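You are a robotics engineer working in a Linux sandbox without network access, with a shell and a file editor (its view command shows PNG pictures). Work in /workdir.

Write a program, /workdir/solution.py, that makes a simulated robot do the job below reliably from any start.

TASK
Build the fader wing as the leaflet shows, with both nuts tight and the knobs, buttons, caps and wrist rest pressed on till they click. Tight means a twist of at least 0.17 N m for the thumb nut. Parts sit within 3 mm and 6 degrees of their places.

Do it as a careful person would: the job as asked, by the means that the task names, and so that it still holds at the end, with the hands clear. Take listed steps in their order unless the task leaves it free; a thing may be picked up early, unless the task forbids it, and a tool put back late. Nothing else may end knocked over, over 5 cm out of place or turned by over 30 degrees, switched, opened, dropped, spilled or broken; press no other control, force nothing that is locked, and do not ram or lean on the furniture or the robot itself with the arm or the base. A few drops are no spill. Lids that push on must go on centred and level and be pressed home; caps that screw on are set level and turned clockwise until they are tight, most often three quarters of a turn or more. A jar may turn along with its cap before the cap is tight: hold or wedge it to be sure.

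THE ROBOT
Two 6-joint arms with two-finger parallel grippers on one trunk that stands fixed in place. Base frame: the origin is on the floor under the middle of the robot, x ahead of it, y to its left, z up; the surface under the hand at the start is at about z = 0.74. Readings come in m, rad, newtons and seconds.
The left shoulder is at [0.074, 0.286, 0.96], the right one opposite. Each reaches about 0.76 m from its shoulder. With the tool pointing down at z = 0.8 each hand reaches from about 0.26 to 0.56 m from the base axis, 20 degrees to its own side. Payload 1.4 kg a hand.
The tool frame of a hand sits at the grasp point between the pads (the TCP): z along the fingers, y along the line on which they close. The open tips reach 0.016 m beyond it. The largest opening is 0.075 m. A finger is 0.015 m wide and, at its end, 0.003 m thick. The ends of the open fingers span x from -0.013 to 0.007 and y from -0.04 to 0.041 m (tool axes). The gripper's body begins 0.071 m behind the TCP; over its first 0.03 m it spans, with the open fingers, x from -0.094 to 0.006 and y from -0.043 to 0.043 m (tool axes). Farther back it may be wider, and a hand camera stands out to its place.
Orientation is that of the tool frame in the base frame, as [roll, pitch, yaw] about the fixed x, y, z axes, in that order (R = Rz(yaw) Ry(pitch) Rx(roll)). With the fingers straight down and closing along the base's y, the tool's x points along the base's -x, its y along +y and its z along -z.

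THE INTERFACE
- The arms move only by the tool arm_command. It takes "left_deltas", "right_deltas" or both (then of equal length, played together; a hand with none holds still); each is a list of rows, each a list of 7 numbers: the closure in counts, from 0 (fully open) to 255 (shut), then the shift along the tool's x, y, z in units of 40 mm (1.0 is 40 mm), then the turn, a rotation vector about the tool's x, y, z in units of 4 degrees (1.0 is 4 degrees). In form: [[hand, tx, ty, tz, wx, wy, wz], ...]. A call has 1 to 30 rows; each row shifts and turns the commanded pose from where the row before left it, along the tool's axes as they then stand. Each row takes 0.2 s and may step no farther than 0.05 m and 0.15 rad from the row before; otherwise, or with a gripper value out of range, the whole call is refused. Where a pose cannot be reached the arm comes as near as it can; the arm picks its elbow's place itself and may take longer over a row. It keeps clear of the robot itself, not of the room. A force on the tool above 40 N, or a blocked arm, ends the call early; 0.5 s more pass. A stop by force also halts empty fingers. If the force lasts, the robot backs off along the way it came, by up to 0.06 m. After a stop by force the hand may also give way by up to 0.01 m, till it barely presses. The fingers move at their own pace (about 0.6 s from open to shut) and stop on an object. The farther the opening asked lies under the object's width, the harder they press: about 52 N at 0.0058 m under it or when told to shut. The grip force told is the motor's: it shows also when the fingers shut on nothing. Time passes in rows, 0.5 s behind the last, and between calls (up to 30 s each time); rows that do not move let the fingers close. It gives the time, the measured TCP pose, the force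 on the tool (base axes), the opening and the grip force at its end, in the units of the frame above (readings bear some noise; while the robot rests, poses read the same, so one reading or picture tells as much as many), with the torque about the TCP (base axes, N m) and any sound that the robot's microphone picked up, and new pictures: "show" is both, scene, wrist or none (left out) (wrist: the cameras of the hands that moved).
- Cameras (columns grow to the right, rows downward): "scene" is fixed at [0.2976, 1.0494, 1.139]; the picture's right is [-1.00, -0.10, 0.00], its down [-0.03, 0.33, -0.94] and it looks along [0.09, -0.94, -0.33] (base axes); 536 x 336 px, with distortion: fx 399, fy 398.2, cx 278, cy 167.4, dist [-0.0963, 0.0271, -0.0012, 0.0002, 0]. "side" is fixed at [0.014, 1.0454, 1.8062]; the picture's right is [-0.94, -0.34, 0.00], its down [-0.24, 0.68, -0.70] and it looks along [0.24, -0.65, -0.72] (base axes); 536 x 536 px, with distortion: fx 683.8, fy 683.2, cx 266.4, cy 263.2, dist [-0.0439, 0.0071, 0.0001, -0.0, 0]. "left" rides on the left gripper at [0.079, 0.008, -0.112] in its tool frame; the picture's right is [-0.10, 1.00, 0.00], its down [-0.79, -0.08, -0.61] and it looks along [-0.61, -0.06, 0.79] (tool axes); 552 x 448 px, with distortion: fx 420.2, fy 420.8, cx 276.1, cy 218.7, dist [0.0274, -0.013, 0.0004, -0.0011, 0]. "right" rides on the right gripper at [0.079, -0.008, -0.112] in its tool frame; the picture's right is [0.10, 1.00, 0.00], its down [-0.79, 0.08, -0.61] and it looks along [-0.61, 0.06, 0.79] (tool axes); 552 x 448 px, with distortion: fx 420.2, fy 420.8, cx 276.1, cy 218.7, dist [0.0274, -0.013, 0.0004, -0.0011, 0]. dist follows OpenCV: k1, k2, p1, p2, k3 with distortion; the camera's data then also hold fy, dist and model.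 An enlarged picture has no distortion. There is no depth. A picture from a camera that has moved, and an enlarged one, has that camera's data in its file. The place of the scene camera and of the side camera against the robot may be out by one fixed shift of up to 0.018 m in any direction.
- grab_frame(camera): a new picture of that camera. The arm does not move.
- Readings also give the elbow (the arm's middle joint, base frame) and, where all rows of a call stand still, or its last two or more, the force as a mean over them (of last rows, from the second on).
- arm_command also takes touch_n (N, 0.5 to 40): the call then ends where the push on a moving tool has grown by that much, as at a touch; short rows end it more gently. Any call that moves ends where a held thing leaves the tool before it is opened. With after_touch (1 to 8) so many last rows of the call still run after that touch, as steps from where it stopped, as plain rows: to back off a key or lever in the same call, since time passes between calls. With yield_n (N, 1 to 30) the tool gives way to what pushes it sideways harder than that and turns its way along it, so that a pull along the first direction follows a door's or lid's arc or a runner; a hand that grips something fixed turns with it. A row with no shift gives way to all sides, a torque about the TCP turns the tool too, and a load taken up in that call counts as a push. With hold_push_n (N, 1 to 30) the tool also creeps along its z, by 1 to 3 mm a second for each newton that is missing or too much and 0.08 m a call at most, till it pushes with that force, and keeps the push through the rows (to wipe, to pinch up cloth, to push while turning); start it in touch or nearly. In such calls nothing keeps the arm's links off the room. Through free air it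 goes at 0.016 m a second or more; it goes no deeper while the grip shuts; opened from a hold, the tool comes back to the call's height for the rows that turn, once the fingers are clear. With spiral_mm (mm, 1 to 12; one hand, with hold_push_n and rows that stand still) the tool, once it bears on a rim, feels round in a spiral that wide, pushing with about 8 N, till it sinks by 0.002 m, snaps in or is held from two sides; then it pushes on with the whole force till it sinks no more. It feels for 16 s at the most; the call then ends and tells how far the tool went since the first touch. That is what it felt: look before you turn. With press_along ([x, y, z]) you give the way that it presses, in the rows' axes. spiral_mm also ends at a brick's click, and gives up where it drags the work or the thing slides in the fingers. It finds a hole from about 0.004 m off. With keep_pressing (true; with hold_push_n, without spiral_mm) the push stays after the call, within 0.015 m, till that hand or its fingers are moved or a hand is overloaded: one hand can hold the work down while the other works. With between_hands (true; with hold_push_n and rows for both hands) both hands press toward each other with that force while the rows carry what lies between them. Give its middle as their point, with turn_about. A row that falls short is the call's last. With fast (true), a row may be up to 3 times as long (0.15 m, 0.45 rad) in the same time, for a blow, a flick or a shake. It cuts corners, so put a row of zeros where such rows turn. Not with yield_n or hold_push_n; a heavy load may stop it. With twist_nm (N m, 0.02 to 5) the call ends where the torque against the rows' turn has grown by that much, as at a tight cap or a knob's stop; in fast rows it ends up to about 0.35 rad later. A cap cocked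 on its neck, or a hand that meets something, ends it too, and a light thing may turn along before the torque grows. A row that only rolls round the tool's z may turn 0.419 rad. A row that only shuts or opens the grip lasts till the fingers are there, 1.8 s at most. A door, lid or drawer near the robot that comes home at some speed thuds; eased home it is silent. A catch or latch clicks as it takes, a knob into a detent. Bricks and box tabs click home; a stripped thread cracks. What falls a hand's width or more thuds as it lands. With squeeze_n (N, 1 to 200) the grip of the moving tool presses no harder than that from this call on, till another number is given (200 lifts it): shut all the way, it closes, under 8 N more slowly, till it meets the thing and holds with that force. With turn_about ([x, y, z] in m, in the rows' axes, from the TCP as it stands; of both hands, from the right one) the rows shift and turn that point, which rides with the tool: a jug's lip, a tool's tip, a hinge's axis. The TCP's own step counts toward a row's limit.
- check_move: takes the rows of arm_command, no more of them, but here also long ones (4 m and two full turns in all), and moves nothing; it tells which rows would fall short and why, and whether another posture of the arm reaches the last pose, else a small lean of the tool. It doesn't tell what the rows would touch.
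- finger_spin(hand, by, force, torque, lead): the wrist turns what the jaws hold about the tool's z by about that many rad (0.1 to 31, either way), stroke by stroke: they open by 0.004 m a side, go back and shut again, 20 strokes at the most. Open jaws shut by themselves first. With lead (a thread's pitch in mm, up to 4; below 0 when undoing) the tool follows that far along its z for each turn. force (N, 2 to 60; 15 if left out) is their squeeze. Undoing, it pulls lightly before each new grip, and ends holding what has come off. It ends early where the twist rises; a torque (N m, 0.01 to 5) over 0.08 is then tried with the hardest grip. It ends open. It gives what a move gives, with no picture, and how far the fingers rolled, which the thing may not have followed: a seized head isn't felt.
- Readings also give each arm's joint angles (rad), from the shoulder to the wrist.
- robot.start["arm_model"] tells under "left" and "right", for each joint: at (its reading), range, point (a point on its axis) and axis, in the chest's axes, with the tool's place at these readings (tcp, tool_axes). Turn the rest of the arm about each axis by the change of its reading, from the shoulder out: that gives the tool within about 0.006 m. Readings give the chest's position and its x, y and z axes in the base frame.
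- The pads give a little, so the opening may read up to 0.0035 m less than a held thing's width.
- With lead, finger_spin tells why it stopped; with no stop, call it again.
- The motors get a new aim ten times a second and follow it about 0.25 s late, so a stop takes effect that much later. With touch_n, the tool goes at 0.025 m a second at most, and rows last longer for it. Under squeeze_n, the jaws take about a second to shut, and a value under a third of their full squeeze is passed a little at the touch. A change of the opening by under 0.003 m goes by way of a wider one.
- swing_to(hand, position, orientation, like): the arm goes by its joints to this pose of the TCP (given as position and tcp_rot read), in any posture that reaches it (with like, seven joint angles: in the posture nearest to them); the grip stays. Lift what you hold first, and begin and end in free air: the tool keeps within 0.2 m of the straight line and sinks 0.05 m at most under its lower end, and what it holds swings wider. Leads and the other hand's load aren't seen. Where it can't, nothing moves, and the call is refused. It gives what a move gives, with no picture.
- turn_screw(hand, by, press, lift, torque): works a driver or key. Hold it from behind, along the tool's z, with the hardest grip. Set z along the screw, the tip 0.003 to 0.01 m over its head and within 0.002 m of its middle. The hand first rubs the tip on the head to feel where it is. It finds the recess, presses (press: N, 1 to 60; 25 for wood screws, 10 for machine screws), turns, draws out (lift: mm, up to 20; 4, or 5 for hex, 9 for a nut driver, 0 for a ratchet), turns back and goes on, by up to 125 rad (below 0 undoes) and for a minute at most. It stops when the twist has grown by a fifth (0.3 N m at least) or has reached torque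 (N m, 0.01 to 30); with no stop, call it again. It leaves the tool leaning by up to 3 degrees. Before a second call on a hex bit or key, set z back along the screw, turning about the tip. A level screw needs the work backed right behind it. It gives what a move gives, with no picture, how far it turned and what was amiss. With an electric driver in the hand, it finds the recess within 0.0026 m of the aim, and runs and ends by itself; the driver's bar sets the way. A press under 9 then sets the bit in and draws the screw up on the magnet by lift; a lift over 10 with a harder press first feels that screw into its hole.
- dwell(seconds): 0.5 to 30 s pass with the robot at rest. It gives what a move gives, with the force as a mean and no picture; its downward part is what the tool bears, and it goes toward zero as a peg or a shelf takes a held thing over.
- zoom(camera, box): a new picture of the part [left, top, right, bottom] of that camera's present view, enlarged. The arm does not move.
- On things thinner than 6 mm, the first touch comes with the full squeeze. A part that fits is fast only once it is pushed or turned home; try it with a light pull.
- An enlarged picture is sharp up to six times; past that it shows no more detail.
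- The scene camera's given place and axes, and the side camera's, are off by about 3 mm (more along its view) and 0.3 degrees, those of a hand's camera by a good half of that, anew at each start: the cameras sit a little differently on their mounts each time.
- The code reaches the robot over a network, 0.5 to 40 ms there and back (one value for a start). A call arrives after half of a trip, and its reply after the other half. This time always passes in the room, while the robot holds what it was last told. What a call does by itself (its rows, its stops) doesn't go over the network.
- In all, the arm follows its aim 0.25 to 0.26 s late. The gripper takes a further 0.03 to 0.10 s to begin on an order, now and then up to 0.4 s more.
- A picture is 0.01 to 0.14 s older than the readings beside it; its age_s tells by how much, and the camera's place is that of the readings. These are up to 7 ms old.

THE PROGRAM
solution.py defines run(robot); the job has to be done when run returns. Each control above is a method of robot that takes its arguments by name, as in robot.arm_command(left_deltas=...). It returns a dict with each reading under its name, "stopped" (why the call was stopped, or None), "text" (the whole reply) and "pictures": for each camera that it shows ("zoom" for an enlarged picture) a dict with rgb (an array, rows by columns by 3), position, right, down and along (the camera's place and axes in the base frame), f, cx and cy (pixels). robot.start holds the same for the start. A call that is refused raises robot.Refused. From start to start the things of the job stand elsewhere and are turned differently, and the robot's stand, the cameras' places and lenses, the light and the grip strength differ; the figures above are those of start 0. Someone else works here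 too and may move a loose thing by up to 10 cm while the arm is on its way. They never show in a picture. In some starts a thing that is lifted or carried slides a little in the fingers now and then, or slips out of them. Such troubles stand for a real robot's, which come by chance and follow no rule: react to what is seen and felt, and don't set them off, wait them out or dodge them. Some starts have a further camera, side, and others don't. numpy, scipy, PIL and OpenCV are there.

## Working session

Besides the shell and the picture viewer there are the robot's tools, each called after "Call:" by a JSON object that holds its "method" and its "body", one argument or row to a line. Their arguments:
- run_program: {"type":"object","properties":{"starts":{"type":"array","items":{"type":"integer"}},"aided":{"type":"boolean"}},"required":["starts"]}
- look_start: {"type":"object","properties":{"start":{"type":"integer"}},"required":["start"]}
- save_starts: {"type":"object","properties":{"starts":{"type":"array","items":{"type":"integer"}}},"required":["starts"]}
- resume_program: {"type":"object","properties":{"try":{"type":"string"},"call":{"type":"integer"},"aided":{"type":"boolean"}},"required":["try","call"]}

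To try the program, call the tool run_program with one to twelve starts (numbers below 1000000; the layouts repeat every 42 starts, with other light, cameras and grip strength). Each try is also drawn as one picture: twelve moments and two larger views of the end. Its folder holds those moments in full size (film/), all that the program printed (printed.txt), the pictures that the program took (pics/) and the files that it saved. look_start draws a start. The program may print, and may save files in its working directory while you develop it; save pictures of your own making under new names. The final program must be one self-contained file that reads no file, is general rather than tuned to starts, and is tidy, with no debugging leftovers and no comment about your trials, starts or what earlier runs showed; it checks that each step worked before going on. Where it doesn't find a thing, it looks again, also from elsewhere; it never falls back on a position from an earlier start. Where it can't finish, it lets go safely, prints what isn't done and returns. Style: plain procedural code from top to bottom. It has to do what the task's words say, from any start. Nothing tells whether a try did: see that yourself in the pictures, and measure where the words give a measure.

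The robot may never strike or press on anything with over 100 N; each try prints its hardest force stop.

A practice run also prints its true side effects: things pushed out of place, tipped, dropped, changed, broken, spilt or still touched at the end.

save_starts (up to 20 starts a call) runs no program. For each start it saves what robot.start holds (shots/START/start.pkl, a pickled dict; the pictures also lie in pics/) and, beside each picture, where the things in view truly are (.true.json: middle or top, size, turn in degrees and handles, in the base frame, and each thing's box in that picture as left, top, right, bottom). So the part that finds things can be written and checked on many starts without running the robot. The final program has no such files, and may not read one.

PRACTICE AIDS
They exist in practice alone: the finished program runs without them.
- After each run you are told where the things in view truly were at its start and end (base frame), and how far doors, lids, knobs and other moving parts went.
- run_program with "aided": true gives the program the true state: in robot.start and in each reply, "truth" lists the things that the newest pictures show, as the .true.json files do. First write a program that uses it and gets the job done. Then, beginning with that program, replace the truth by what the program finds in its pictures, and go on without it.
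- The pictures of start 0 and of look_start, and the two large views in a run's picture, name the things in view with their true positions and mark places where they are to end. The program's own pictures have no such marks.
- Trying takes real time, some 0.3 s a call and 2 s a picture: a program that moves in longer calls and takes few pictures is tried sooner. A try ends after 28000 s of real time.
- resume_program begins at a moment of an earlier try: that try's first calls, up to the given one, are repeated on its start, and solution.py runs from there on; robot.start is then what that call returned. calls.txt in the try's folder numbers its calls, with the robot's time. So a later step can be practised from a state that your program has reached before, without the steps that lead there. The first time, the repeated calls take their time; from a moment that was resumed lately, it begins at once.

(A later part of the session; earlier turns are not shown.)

```bash
cd /workdir && cat src/h_work.py
```

```text
# ---------------------------------------------------------------- taking and moving a part

CARRYING = BOARD + 0.105
LAID_ON = ("fader", "plate", "nut")     # the parts that don't click
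HEEL_FIRST = pose(turn(-0.06 * Y), (0.002, 0, 0.0033))      # how a fader enters its pocket, from its seat
TRIES = 25                              # searches and moves for one part
NUT_TWIST = 0.33                        # N m, well over the 0.17 asked for, as the joints' friction blurs it


def sight_board(world, view):
    """Maps the board where a view shows its wooden rim, a line of a warmer colour than what lies on either side."""
    red, _, blue = cv2.split(cv2.blur(view["rgb"].astype(np.float32), (3, 3)))
    warmth, shift = np.float32(np.where(view["covered"], np.nan, (red - blue) / (red + blue + 20))), 0 * X
    for across, rim in BOARD_RIMS:
        points = carry(world["fitted_bench"], rim * MM)[:, None] + np.outer(range(-16, 17), across) * MM
        profiles = cv2.remap(warmth, np.float32(project(view, points)), None, cv2.INTER_NEAREST, borderValue=np.nan)
        ridges = profiles[:, 4:-4] - np.maximum(profiles[:, :-8], profiles[:, 8:])
        best = np.nansum(ridges, axis=0).argmax()
        if np.sum(ridges[:, best] > 0.08) > max(11, 0.4 * np.isfinite(ridges[:, best]).sum()):
            shift = shift + (best - 12) * MM * across
    note("  board", shift * 1000, level=2)
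    map_ground(world, shift)


def follow(world, view, part, reach):
    """Fits a listed part again, near where it was. Gives its pose and a score."""
    shape, span = KINDS[part["kind"]]["shape"], KINDS[part["kind"]]["span"]
    guesses = [turned(part["pose"], Z * step * 0.008 / span, middle_of(shape, part["pose"])) for step in range(-3, 4)]
    return max((refit(world, view, part["kind"], guess, 0.0015 + span / 80) for guess in slide(view, shape, guesses, reach)[:2]),
               key=lambda fit: fit[1])


def relocate(world, view, part, reach):
    """Fits a listed part again, as it lay or else in any other way, allowing for the hand's sag. Gives its pose and a score."""
    kind, fits = part["kind"], []
    for sag in (0, 0.004, -0.004):
        seen = {**view, "camera": shifted(view["camera"], -Z * sag)}
        frame, score = follow(world, seen, part, reach)
        if kind != "plate" and (kind != "fader" or score < 0.8):
            yaws = heading(frame[:3, 1]) + np.radians([90, -90]) if kind == "wrist rest" else None
            other = recognise(world, seen, kind, carry(frame if score > 0.5 else part["pose"], landmark(kind)), yaws, reach)
            frame, score = other if other[1] > score + 0.05 else (frame, score)
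        fits.append((shifted(frame, Z * sag), score - 8 * abs(sag)))
        if score > 0.8 or unit(view["camera"][:3, 3] - frame[:3, 3])[2] > 0.75:
            break
    frame, score = max(fits, key=lambda fit: fit[1])
    note("locate", kind, float(score), np.r_[difference(part["pose"], frame)] * 1000, "tilt", int(np.degrees(np.arccos(np.clip(frame[2, 2], -1, 1)))), len(fits))
    keep("fit", name=kind, pose=frame, view=view["n"], score=score)  #dev
    return frame, score


def locate_on_chassis(world, arm, part):
    """Looks at a part that lies loose on the chassis. Tells if it is there."""
    place = inv(world["chassis"]) @ part["pose"]
    view = sight_chassis(world, arm, part["kind"], part["pose"]) or look(arm)
    part["pose"] = world["chassis"] @ place
    part["pose"], score = max((track(view, KINDS[part["kind"]]["shape"], guess, 0.002, (0.003,) * 3 + (0.1,) * 3, 800)
                               for guess in (part["pose"], relocate(world, view, part, 0.01)[0])), key=lambda fit: fit[1])
    note("on chassis", float(score), np.r_[difference(world["chassis"] @ place, part["pose"])] * 1000)
    keep("fit", name=part["kind"], pose=part["pose"], view=view["n"], score=score)  #dev
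    return score > 0.55


def locate(world, arm, part):
    """Looks at a part from just above it and corrects the map around it and the hand's height. Tells if it is there."""
    shape, span = (KINDS[part["kind"]][key] for key in ("shape", "span"))
    if on_chassis(world, middle_of(shape, part["pose"])):
        return locate_on_chassis(world, arm, part)
    for reach in (0.013, 0.035):
        view = look(arm, middle_of(shape, part["pose"]), span + 2 * reach)
        sight_board(world, view)
        frame, score = relocate(world, {**view, "heights": cv2.dilate(without_stand(world["ground"]), np.ones((11, 11)))}, part, reach)
        if score > max((0.68 if part["kind"] == "nut" else 0.74) - 0.06 * len(world["misses"]), 0.52):
            break
    else:
        world["misses"].append(middle_of(shape, part["pose"]))
        return False
    sag = -Z * np.clip(clearance(world["ground"], surface_points(shape, frame)), -0.004, 0.004)
    note("  sag", sag[2] * 1000)
    arm["base"], view["camera"], part["pose"] = (shifted(each, sag) for each in (arm["base"], view["camera"], frame))
    sight_board(world, view)
    for other in world["parts"]:
        shape = KINDS[other["kind"]]["shape"]
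        near = norm((other["pose"] - part["pose"])[:3, 3]) < span + 0.05
        if other is not part and near and in_view(view, carry(other["pose"], shape["corners"])).mean() > 0.6:
            frame, score = follow(world, view, other, 0.006)
            frame = stand(world, view, shape, frame)
            if score > 0.75 and norm(middle_of(shape, frame) - middle_of(shape, other["pose"])) < 0.008:
                other["pose"] = frame
    return True


def approach(world, move):
    """Brings the open hand over the part and plans the move anew from what it sees there. Gives that move, or None."""
    arm, part = take_arm(world, move["arm"]["side"]), move["part"]
    for _ in range(4):
        planned = move["tool"]
        obstacles = obstacle_map(world)
        height = max(0.035, 0.008 - clearance(without_stand(obstacles), hand_at(planned, 0.06)))
        arm["closure"] = closure_for(0.06 if trunk_room(arm, planned, 0.06) > 0.01 else move["opening"])
        if not travel(arm, shifted(planned, height * way_up(planned)), CARRYING, obstacles):
            arm["shunned"] += [planned] * 4
            return None
        DEV["tag"] = "pre " + part["kind"]  #dev
        if not locate(world, arm, part):
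            strike_off(world, part)
            arm["shunned"].append(planned)
            return None
        move = plan_move(world, arm, part, move["make_goals"], move["skews"], planned)
        if move["cost"] == np.inf:
            return None
        if norm(difference(planned, move["tool"])[1]) < 0.4:
            return move
    return None


def grip(world, move):
    """Grips the part and lifts it. Gives the hold, with the part's pose in the tool's frame, or None."""
    arm, part = move["arm"], move["part"]
    shape, start, tool = KINDS[part["kind"]]["shape"], tool_pose(arm), move["tool"]
    set_opening(arm, move["opening"])
    path = [shifted(tool, way_up(tool) * height) for height in (0.03, 0.022, 0.016, 0.01, 0.005, 0.001)]
    if move["narrow"]:
        glide(arm, *path[:3])
        line_up(arm, pose(), path[2], (0.7 * MM, 2.5 * MM, 0.03))
    glide(arm, *path[3 * move["narrow"]:])
    miss = line_up(arm, pose(), tool, (1.2 * MM, 1.2 * MM, 0.04))
    if miss < 0.004:
        set_opening(arm, 0)
    note("grip", miss * 1000, "opening", move["opening"] * 1000, "width", arm["width"] * 1000, move["grasp"]["width"] * 1000)
    if miss >= 0.004 or arm["width"] < min(move["grasp"]["width"], 0.013) - 0.003:
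        set_opening(arm, move["opening"])
        glide(arm, path[0], start)
        arm["shunned"].append(tool)
        part["score"] -= 0.2
        return None
    held = inv(tool_pose(arm)) @ part["pose"]
    squaring = swing_between((held @ move["grasp"]["tool"])[:3, 1], Y)
    choices = [turned(held, squaring * share, PAD) for share in np.linspace(1, 0, 11 if norm(squaring) > 0.2 else 1)]
    held = min(choices, key=lambda choice: abs(np.ptp(carry(choice, shape["corners"])[:, 1]) - arm["width"] - MM))
    hold = {"kind": part["kind"], "width": arm["width"], "seen_at": part["pose"][:3, 3],
            "pose": shifted(held, -Y * carry(held @ move["grasp"]["tool"], PAD))}
    strike_off(world, part)
    set_load(arm, KINDS[part["kind"]].get("weight", 0))
    glide(arm, shifted(tool, Z * 0.025), step=0.005)
    if still_held(arm, hold) and height_over(arm, tool) > 0.01:
        return hold
    note("not lifted", arm["width"] * 1000, height_over(arm, tool) * 1000)
    let_go(arm, 0.004)
    return None


def still_held(arm, hold):
    return arm["width"] > min(hold["width"], 0.013) - 0.004


def sight_held(arm, hold):
    """Corrects how the part sits in the fingers, where it may have slid or swung. Gives the view."""
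    shape, span = KINDS[hold["kind"]]["shape"], KINDS[hold["kind"]]["span"]
    view = look(arm, (tool_pose(arm) @ hold["pose"])[:3, 3], span)
    believed, pad, closing = view["tool"] @ hold["pose"], carry(view["tool"], PAD), view["tool"][:3, 1]
    fits = []
    for along, down, swing in itertools.product(range(-6, 7, 2), (0, 3, 6), (0, 0.15, -0.15, 0.35, -0.35)):
        guess = shifted(turned(believed, closing * swing, pad), (along * unit(np.cross(closing, Z)) - down * Z) * MM)
        frame, score = track(view, shape, guess, 0.002, (0.002, 0.002, 0.0006, 0.03, 0.03, 0.03), 500)
        doubt = 10 * norm(carry(frame @ inv(believed), pad) - pad) + 0.7 * norm(difference(believed, frame)[1])
        fits.append((frame, score - doubt))
    frame, score = max(fits, key=lambda fit: fit[1])
    note("  held", float(score), np.r_[difference(hold["pose"], inv(view["tool"]) @ frame)] * 1000, "width", arm["width"] * 1000)
    keep("fit", name=hold["kind"], pose=frame, view=view["n"], score=score)  #dev
    hold["seen_at"] = pad
    if score > 0.5:
        hold["pose"] = inv(view["tool"]) @ frame
    return view


def let_go(arm, gap):
    """Opens the fingers by a gap on each side and draws them off the part."""
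    set_load(arm, 0)
    set_opening(arm, arm["width"] + 2 * gap + MM)
    tool = tool_pose(arm)
    glide(arm, shifted(tool, way_up(tool) * 0.02), shifted(tool, way_up(tool) * 0.02 + Z * 0.02))


def place_aside(world, move, hold, obstacles):
    """Chooses a free place on the board for the held part, or else the one it came from. Gives a gap and a pose."""
    arm, grasp = move["arm"], {"tool": inv(hold["pose"]), "width": move["arm"]["width"]}
    goals = board_goals(world, arm, {"kind": hold["kind"], "pose": tool_pose(arm) @ hold["pose"]}, obstacles)
    strained = [(goal, extra + 1, steepest + 4) for goal, extra, steepest in goals]
    cost, gap, goal = min(best_goal(arm, obstacles, grasp, goals), best_goal(arm, obstacles - 0.002, grasp, strained),
                          key=lambda choice: choice[0])
    if cost > 4:
        arm["shunned"].append(move["tool"])
    if cost == np.inf:
        gap, goal = 0.002, move["tool"] @ hold["pose"]
        goal = shifted(goal, -Z * min(clearance(world["ground"], surface_points(KINDS[hold["kind"]]["shape"], goal)), 0))
    note("aside", float(cost), goal[:3, 3] * 1000, "tilt", int(np.degrees(np.arccos(np.clip(goal[2, 2], -1, 1)))))
    return gap, goal


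def set_aside(world, move, hold):
    """Sets the held part down where it is easier to take. Where it meets something on the way down, it goes elsewhere."""
    arm, shape, obstacles, gap = move["arm"], KINDS[hold["kind"]]["shape"], obstacle_map(world), 0.002
    DEV["tag"] = "held " + hold["kind"]  #dev
    for _ in range(3):
        if not still_held(arm, hold):
            break
        sight_held(arm, hold)
        gap, goal = place_aside(world, move, hold, obstacles)
        travel(arm, shifted(goal @ inv(hold["pose"]), Z * 0.02), CARRYING, obstacles)
        if not still_held(arm, hold):
            break
        sight_held(arm, hold)
        tool = goal @ inv(hold["pose"])
        tool = shifted(tool, Z * max(0, MM - clearance(obstacles, hand_at(tool, arm["width"] + 2 * gap))))
        glide(arm, tool, step=0.004)
        line_up(arm, pose(), tool, (5 * MM, 0.8 * MM, 0.2))
        if height_over(arm, tool) < 0.007:
            break
        note("place taken")
        cv2.circle(obstacles, ((goal[:2, 3] - MAP_CORNER) / MM).astype(int), 45, BOARD + 0.02, -1)
    if still_held(arm, hold):
        axis = np.abs(goal[2, :3]).argmax()
        goal = turned(goal, swing_between(goal[:3, axis] * np.sign(goal[2, axis]), Z), goal[:3, 3])
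        goal = shifted(goal, -Z * clearance(world["ground"], surface_points(shape, goal)))
        world["parts"].append({"kind": hold["kind"], "pose": goal, "score": 1.5})
    let_go(arm, gap)


# ---------------------------------------------------------------- fitting a part

def assembly_shape(world):
    """The chassis with all that is fitted to it."""
    pieces = [(CHASSIS, pose()), *((KINDS[kind]["shape"], seat) for kind, seat in world["fitted"])]
    return make_shape(*([carry(seat, item * MM) / MM for shape, seat in pieces for item in shape[key]]
                        for key in ("solids", "marks")))


def sight_chassis(world, arm, kind, frame):
    """Corrects the chassis's place and the hand's height from a view around a part. Gives that view, or None."""
    for span, reach in ((max(KINDS[kind]["span"], 0.11), 0), (1, 0.03)):
        view = look(arm, frame[:3, 3], span)
        mask = cv2.dilate(np.uint8(silhouette(view, KINDS[kind]["shape"]["solids"], frame)), np.ones((7, 7))) > 0
        beside, guesses = {**view, "covered": view["covered"] | mask}, [world["chassis"]]
        if reach:
            guesses = [world["chassis"] @ pose(turn(Z * yaw), shift) for yaw in np.arange(-3, 3.1, 0.5) * reach
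                       for shift in block(*[(-reach / 2, 0, reach / 2)] * 2, [0])]
            guesses = [track(beside, world["assembly"], guess, 0.01, (0.02, 0.02, 0.02, 0.2, 0.2, 0.1), 1500)[0]
                       for guess in slide(beside, world["assembly"], guesses, reach / 2)[:4]]
        seen, score = max((track(beside, world["assembly"], guess, 0.004, (0.004, 0.004, 0.002, 0.003, 0.003, 0.01), 2500)
                           for guess in guesses), key=lambda fit: fit[1])
        note("  chassis", float(score), np.r_[difference(world["chassis"], seen)] * 1000)
        keep("fit", name="assembly", fitted=list(world["fitted"]), pose=seen, view=view["n"], score=score)  #dev
        if score > 0.55 and seen[2, 2] > 0.999 and abs(seen[2, 3] - BOARD) < 0.008:
            world["chassis"] = flat_on_board(seen)
            correction = world["chassis"] @ inv(seen)
            arm["base"], view["camera"] = correction @ arm["base"], correction @ view["camera"]
            return view
    return None


def find_chassis_again(world):
    """Looks for the chassis from high above, in case it has been moved."""
    arm = take_arm(world, "left")
    travel(arm, overlook(arm, world["chassis"][:3, 3], [0.4, 0.33, 0.26]), 0.92)
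    yaws = heading(world["chassis"][:3, 0]) / DEGREE + np.arange(-30, 31, 5)
    found, score = search_view(look(arm), world["assembly"], yaws)
< truncated lines 268-282 >
... " + hold["kind"].split()[-1], pose=seen, view=view["n"], score=score)  #dev
    return pose(seat[:3, :3], carry(inv(world["chassis"]), seen[:3, 3])) if score > 0.6 else seat


def entry_height(kind):
    """How far the hand goes down with a part after it has met what guides it."""
    return (KINDS[kind]["mouth"] - KINDS[kind].get("short", 0)) * MM


def aim_at_seat(world, arm, hold, planned, aside):
    """Lines the held part up just over its seat and dips it. Gives the tool's pose for the seated part, or None."""
    kind = hold["kind"]
    mouth = entry_height(kind)
    tolerance = np.array([0.35 * MM, 1.5 * MM, 0.005 if KINDS[kind]["span"] > 0.1 else 0.01 * KINDS[kind]["turns"]])
    DEV["tag"] = "hover " + kind  #dev
    if not still_held(arm, hold) or not (kind == "plate" or sight_chassis(world, arm, kind, tool_pose(arm) @ hold["pose"])):
        return None
    seat = shifted(sight_stem(world, sight_held(arm, hold), hold, planned), aside)
    entry = shifted(seat @ HEEL_FIRST if kind == "fader" else seat, Z * mouth)

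    def tool_for(place):
        return world["chassis"] @ place @ inv(hold["pose"])

    room = clearance(height_map(world), hand_at(tool_for(seat), arm["width"]))
    if reach_margin(arm, tool_for(seat)) < 0 or room < -0.003 or norm(difference(tool_pose(arm), tool_for(seat))[1]) > 0.4:
        note("cannot seat", room * 1000, reach_margin(arm, tool_for(seat)))
        return None
    if kind == "fader":
        clear_of_wall = shifted(entry, (0.006, 0, 0.025))
        glide(arm, tool_for(clear_of_wall))
        line_up(arm, hold["pose"], world["chassis"] @ clear_of_wall, (2 * MM, 5 * MM, 0.03))
        glide(arm, tool_for(shifted(entry, (0.0035, 0, 0.005))), step=0.006)
    else:
        glide(arm, shifted(tool_for(entry), Z * max(0.012, 0.028 - mouth)), shifted(tool_for(entry), (0.002, 0, 0.005)), step=0.006)
    line_up(arm, hold["pose"], world["chassis"] @ entry, tolerance * [3, 1, 2], 0.004)
    DEV["tag"] = "near " + kind  #dev
    if kind != "plate":
        sight_chassis(world, arm, kind, tool_pose(arm) @ hold["pose"])
    if line_up(arm, hold["pose"], world["chassis"] @ entry, tolerance, 0.0037) > 0.006:
        note("not lined up")
        return None
    dip(arm, height_over(arm, tool_for(entry)) + 0.003)
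    if kind == "fader":
        press(arm, tool_for(entry), 1.5, 1.8, 15)
        note("  heel in", np.r_[difference(tool_for(seat), tool_pose(arm))] * 1000)
        glide(arm, tool_for(shifted(entry, (-0.005, 0, -0.0043))), step=0.002)
        note("  drawn back", np.r_[difference(tool_for(seat), tool_pose(arm))] * 1000)
        press(arm, tool_for(seat), 3, 1.8, 15, pull=-2 * world["chassis"][:3, 0])
    return tool_for(seat)


def wiggle(arm, tool, height):
    """Sways the held part ever wider under a light push till it has sunk to a height over its seat. Tells if it has."""
    for sway in (1.8, 2.5, 3.2):
        if "snap" not in arm["heard"]:
            press(arm, tool, 2, sway, 15)
        note("  wiggled", np.r_[difference(tool, tool_pose(arm))] * 1000, arm["heard"])
        if height_over(arm, tool) < height or "snap" in arm["heard"]:
            return True
    return False


def press_home(arm, tool, forces):
    """Presses ever harder until there is a click."""
    for force in forces:
        if "snap" not in arm["heard"] and height_over(arm, tool) > -0.007:
            press(arm, tool, force)
            note("  pressed", force, np.r_[difference(tool, tool_pose(arm))] * 1000, arm["heard"])


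def work_in(arm, kind, tool):
    """Works a part that was dipped at its seat all the way down. Tells whether it got there."""
    entered = entry_height(kind) - (0.0027 if kind == "fader" else 0.0032)
    sunk = wiggle(arm, tool, entered if kind in LAID_ON else min(entered, height_over(arm, tool) - MM))
    if not sunk and kind == "plate":
        feel_round(arm)
    elif not sunk and kind == "fader":
        press(arm, tool, 2, 2.5, 15, pull=600 * difference(tool_pose(arm), tool)[0] * [1, 1, 0])
    elif not sunk and kind != "nut":
        press(arm, tool, 7, 1.8, 15)
    note("  felt", np.r_[difference(tool, tool_pose(arm))] * 1000, arm["heard"], level=1 + sunk)
    if "snap" in arm["heard"] or height_over(arm, tool) > entered:
        return "snap" in arm["heard"]
    if height_over(arm, tool) > 0.003:
        glide(arm, tool, step=0.003)
    if kind in LAID_ON:
        wiggle(arm, tool, 0.0012)
        return True
    press_home(arm, tool, (6, 13, 18))
    return "snap" in arm["heard"] or (kind != "button" and height_over(arm, tool) < entry_height(kind) - 0.008)


def insert(world, move, hold):
    """Carries the held part to its seat and works it in. Tells whether it went in, or at least holds against a light pull."""
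    arm, kind, planned = move["arm"], hold["kind"], inv(world["chassis"]) @ move["goal"]
    hover = Z * max(entry_height(kind) + 0.014, 0.032)
    above_seat = shifted(move["goal"] @ inv(hold["pose"]), hover)
    if not any(still_held(arm, hold) and travel(arm, above_seat, CARRYING + 0.015, obstacle_map(world)) for _ in range(2)):
        return False
    arm["heard"] = ""
    for attempt, aside in enumerate((0, 0, 0.8, 0.8, 0.8)):
        tool = aim_at_seat(world, arm, hold, planned, turn(Z * 2.1 * attempt) @ X * aside * MM)
        if tool is None:
            return False
        note("dipped", attempt, np.r_[difference(tool, tool_pose(arm))] * 1000)
        if work_in(arm, kind, tool):
            return True
        glide(arm, shifted(tool, Z * (entry_height(kind) + 0.005)))
        if height_over(arm, tool) < 0.002:
            note("holds fast")
            return True
        glide(arm, shifted(tool, hover))
    return False


def round_nut(arm, point, yaw):
    """The upright tool with a point between its pads, turned by yaw from the way in which the arm reaches there."""
    axes = leaning(arm, point, yaw / DEGREE, 0)
    return pose(axes, point - axes @ PAD)


def stroke(arm, point, last, **options):
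    """Turns the hand about a point between its pads, as far as a yaw."""
    first = heading(turn(-Z * heading(point - arm["foot"])) @ -tool_pose(arm)[:3, 0])
    yaws = [first, *np.linspace(first, last, int(abs(last - first) / 0.135) + 2)]
    drive(arm, [joints_for(arm, round_nut(arm, point, yaw)) for yaw in yaws], **options)
    note("  stroke", np.r_[difference(round_nut(arm, point, last), tool_pose(arm))] * 1000, arm["width"] * 1000, level=1 if last < 0 else 2)


def bears_twist(arm):
    """Twists the gripped nut with the wrist's motor, again while it gives. Tells whether it comes to bear that."""
    for _ in range(3):
        send(arm, [at_ease(arm) + [0, 0, 0, 0, 0, 0.063]] * 3)
        twist = (STIFFNESS * (arm["aim"] - arm["joints"] - 1.3 * arm["friction"]))[5]
        note("  twist", float(twist), arm["joints"][5], arm["reply"]["left_moment"][2], arm["width"] * 1000, arm["heard"])
        if not 0.19 < twist < NUT_TWIST:
            break
    return twist >= NUT_TWIST and arm["width"] > 0.017


def tighten(arm, seat):
    """Screws the held nut down its stud, stroke by stroke. Tells whether it got tight."""
    stroke(arm, seat + 0.0175 * Z, -1.85)
    for _ in range(24):
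        set_opening(arm, 0.045)
        stroke(arm, seat + 0.0125 * Z, 1.85)
        renew_aim(arm, arm["aim"])
        line_up(arm, pose(), round_nut(arm, seat + 0.0125 * Z, 1.85), (1.5 * MM, 2.5 * MM, 1))
        set_opening(arm, 0)
        if bears_twist(arm):
            return True
        stroke(arm, seat + 0.011 * Z, -1.85, squeeze_n=18, twist_nm=0.12)
    return False


def inspect(world, arm, kind, seat):
    """Looks at a part that was let go at its seat. Gives its pose from the seat, or None if it isn't there."""
    shape, place = KINDS[kind]["shape"], carry(world["chassis"], seat[:3, 3])
    lies = [pose(position=Z * height * MM) for height in np.arange(0, KINDS[kind]["mouth"] + 2, 3)]
    DEV["tag"] = "put " + kind  #dev
    set_opening(arm, 0.07)
    if kind == "fader":
        lies += [pose(turn(0.05 * end * Y), (-0.002 * end, 0, 0.00275)) for end in (1, -1)]
        travel(arm, viewpoint(arm, place + 0.01 * Z, pointing_down(-1.45, 0.1), 0.21), CARRYING - 0.01)
    elif KINDS[kind]["span"] > 0.2:
        travel(arm, shifted(tool_pose(arm), Z * 0.09), CARRYING)
    view = sight_chassis(world, arm, kind, world["chassis"] @ seat)
    if view is None:
        return None
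    frame, score = max((track(view, shape, world["chassis"] @ seat @ lie, 0.002, (0.0004, 0.0004, 0.004, 0.02, 0.02, 0.03), 800)
                        for lie in lies), key=lambda fit: fit[1])
    note("  inspect", float(score), np.r_[difference(world["chassis"] @ seat, frame)] * 1000)
    keep("fit", name=kind, pose=frame, view=view["n"], score=score, camera=view["camera"])  #dev
    return inv(world["chassis"] @ seat) @ frame if score > 0.45 else None


def press_from_above(world, arm, kind, seat, axes, height):
    """Presses on a part's top with shut fingers until it clicks. Tells whether the fingers met the part."""
    top = KINDS[kind]["shape"]["corners"][:, 2].max()
    set_opening(arm, 0.004)
    for along in (0, 0.05, -0.05) if kind == "wrist rest" else (0,):
        tool = pose(axes, carry(world["chassis"] @ seat, np.array([0, along, top + 0.005])) - axes @ PAD)
        glide(arm, shifted(tool, Z * 0.025), shifted(tool, Z * (height + 0.004)))
        line_up(arm, pose(), shifted(tool, Z * height), (1.5 * MM, 3 * MM, 0.1), 0.003)
        note("from above")
        press_home(arm, tool, (6, 13, 20, 28))
        met = height_over(arm, tool) > -0.007
        glide(arm, shifted(tool, Z * 0.03))
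        if "snap" in arm["heard"] or not met:
            break
    return met


def fit_held_part(world, move, hold):
    """Fits the held part and checks that it sits right. Tells whether it does."""
    arm, kind = move["arm"], hold["kind"]
    seat = shifted(inv(world["chassis"]) @ move["goal"], -Z * KINDS[kind].get("short", 0) * MM)
    if not insert(world, move, hold):
        set_aside(world, move, hold)
        return False
    fast = tighten(arm, carry(world["chassis"], seat[:3, 3])) if kind == "nut" else kind in LAID_ON
    axes = tool_pose(arm)[:3, :3]
    let_go(arm, move["gap"])
    off = inspect(world, arm, kind, seat)
    if kind not in LAID_ON and "snap" not in arm["heard"] and off is not None and off[2, 2] > 0.98:
        met = press_from_above(world, arm, kind, seat, axes, max(off[2, 3], 0))
        off = inspect(world, arm, kind, seat) if met else None
    if (kind not in LAID_ON and "snap" in arm["heard"]) or (kind == "nut" and fast and off is None):
        fast, off = True, pose()
    if off is None:
        return False
    corners = KINDS[kind]["shape"]["corners"]
    note("  off", np.abs(carry(off, corners) - corners).max(0) * 1000, fast)
    if not fast or np.abs(carry(off, corners) - corners).max() > (0.0045 if kind == "plate" else 0.0027):
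        world["parts"].append({"kind": kind, "pose": world["chassis"] @ seat @ off, "score": 2})
        return False
    world["fitted"].append((kind, seat @ pose(turn(Z * heading(off[:3, 0])), off[:3, 3] * [1, 1, 0])))
    world["assembly"] = assembly_shape(world)
    map_ground(world)
    return True


def fit_next_part(world):
    """Finds, takes and fits the part that the leaflet asks for next. Tells whether that worked."""
    kind = SEATS[len(world["fitted"])][0]
    last_seen, searches, world["misses"] = world["chassis"][:3, 3], 0, []
    for _ in range(TRIES):
        parts = parts_of(world, kind)
        if len(parts) < still_needed(world, kind) and (searches < 2 or not parts):
            DEV["tag"] = "again"  #dev
            survey(world, [kind], last_seen, searches % 2 != on_chassis(world, last_seen))
            searches += 1
            continue
        strays = [part for part in parts if on_chassis(world, part["pose"][:3, 3])]
        move = choose_move(world, strays or parts)
        if strays and move["cost"] == np.inf:
            move = choose_move(world, parts)
        if move["cost"] == np.inf:
            note("no move")
            world["parts"] = [part for part in world["parts"] if part["kind"] != kind]
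            continue
        note("MOVE", move["part"]["kind"], move["arm"]["side"], move["make_goals"].__name__, float(move["cost"]), move["part"]["pose"][:3, 3] * 1000, "z", move["tool"][:3, 2])
        last_seen = move["part"]["pose"][:3, 3]
        if kind == "plate" and move["make_goals"] is seat_goals:
            arm = take_arm(world, "left")
            travel(arm, shifted(move["goal"] @ move["grasp"]["tool"], Z * 0.03), CARRYING)
            sight_chassis(world, arm, "nut", move["goal"])
        move = approach(world, move)
        hold = move and grip(world, move)
        if hold and move["make_goals"] is board_goals:
            set_aside(world, move, hold)
        elif hold and fit_held_part(world, move, hold):
            return True
        elif hold:
            find_chassis_again(world)
        if hold and len(parts_of(world, kind)) < len(parts):
            last_seen, searches = hold["seen_at"], 0
    return False


# ---------------------------------------------------------------- the job

def set_up(world):
    """Finds the chassis, learns both arms' errors from it and lists the parts. Tells whether the chassis is there."""
    chassis = find_chassis(take_arm(world, "left"))
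    if chassis is None:
        return False
    world["chassis"] = world["fitted_bench"] = chassis = calibrate(world["left"], chassis, 0.05)
    calibrate(take_arm(world, "right"), chassis, 1e-4)
    map_ground(world)
    DEV["tag"] = "survey"  #dev
    for kinds, thorough in itertools.product((["plate"], KINDS), (False, True)):
        if not thorough or any(len(parts_of(world, kind)) < still_needed(world, kind) for kind in kinds):
            survey(world, kinds, carry(chassis, 0.3 * Y), thorough)
    return True


def put_down(arm):
    """Lowers what the hand may still hold until it touches, and lets go of it."""
    if arm["closure"] == 255:
        tool = tool_pose(arm)
        path = straight(tool, shifted(tool, Z * (BOARD + 0.02 - tool[2, 3])), 0.005)
        drive(arm, [joints_for(arm, lower) for lower in path], touch_n=10)
        let_go(arm, 0.004)


def run(robot):
    arms = {side: new_arm(robot, side) for side in ("left", "right")}
    world = {**arms, "parts": [], "fitted": [], "misses": [], "assembly": CHASSIS}
    try:
        going_well = set_up(world)
        while going_well and len(world["fitted"]) < len(SEATS):
            going_well = fit_next_part(world)
    except robot.Refused as refusal:
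        print("The robot refused a move:", refusal)
    for arm in arms.values():
        with contextlib.suppress(robot.Refused):
            put_down(arm)
            park(arm)
    left_over = [kind for kind, _ in SEATS[len(world["fitted"]):]]
    print("Not fitted: " + ", ".join(left_over) if left_over else "The fader wing is built.")
```

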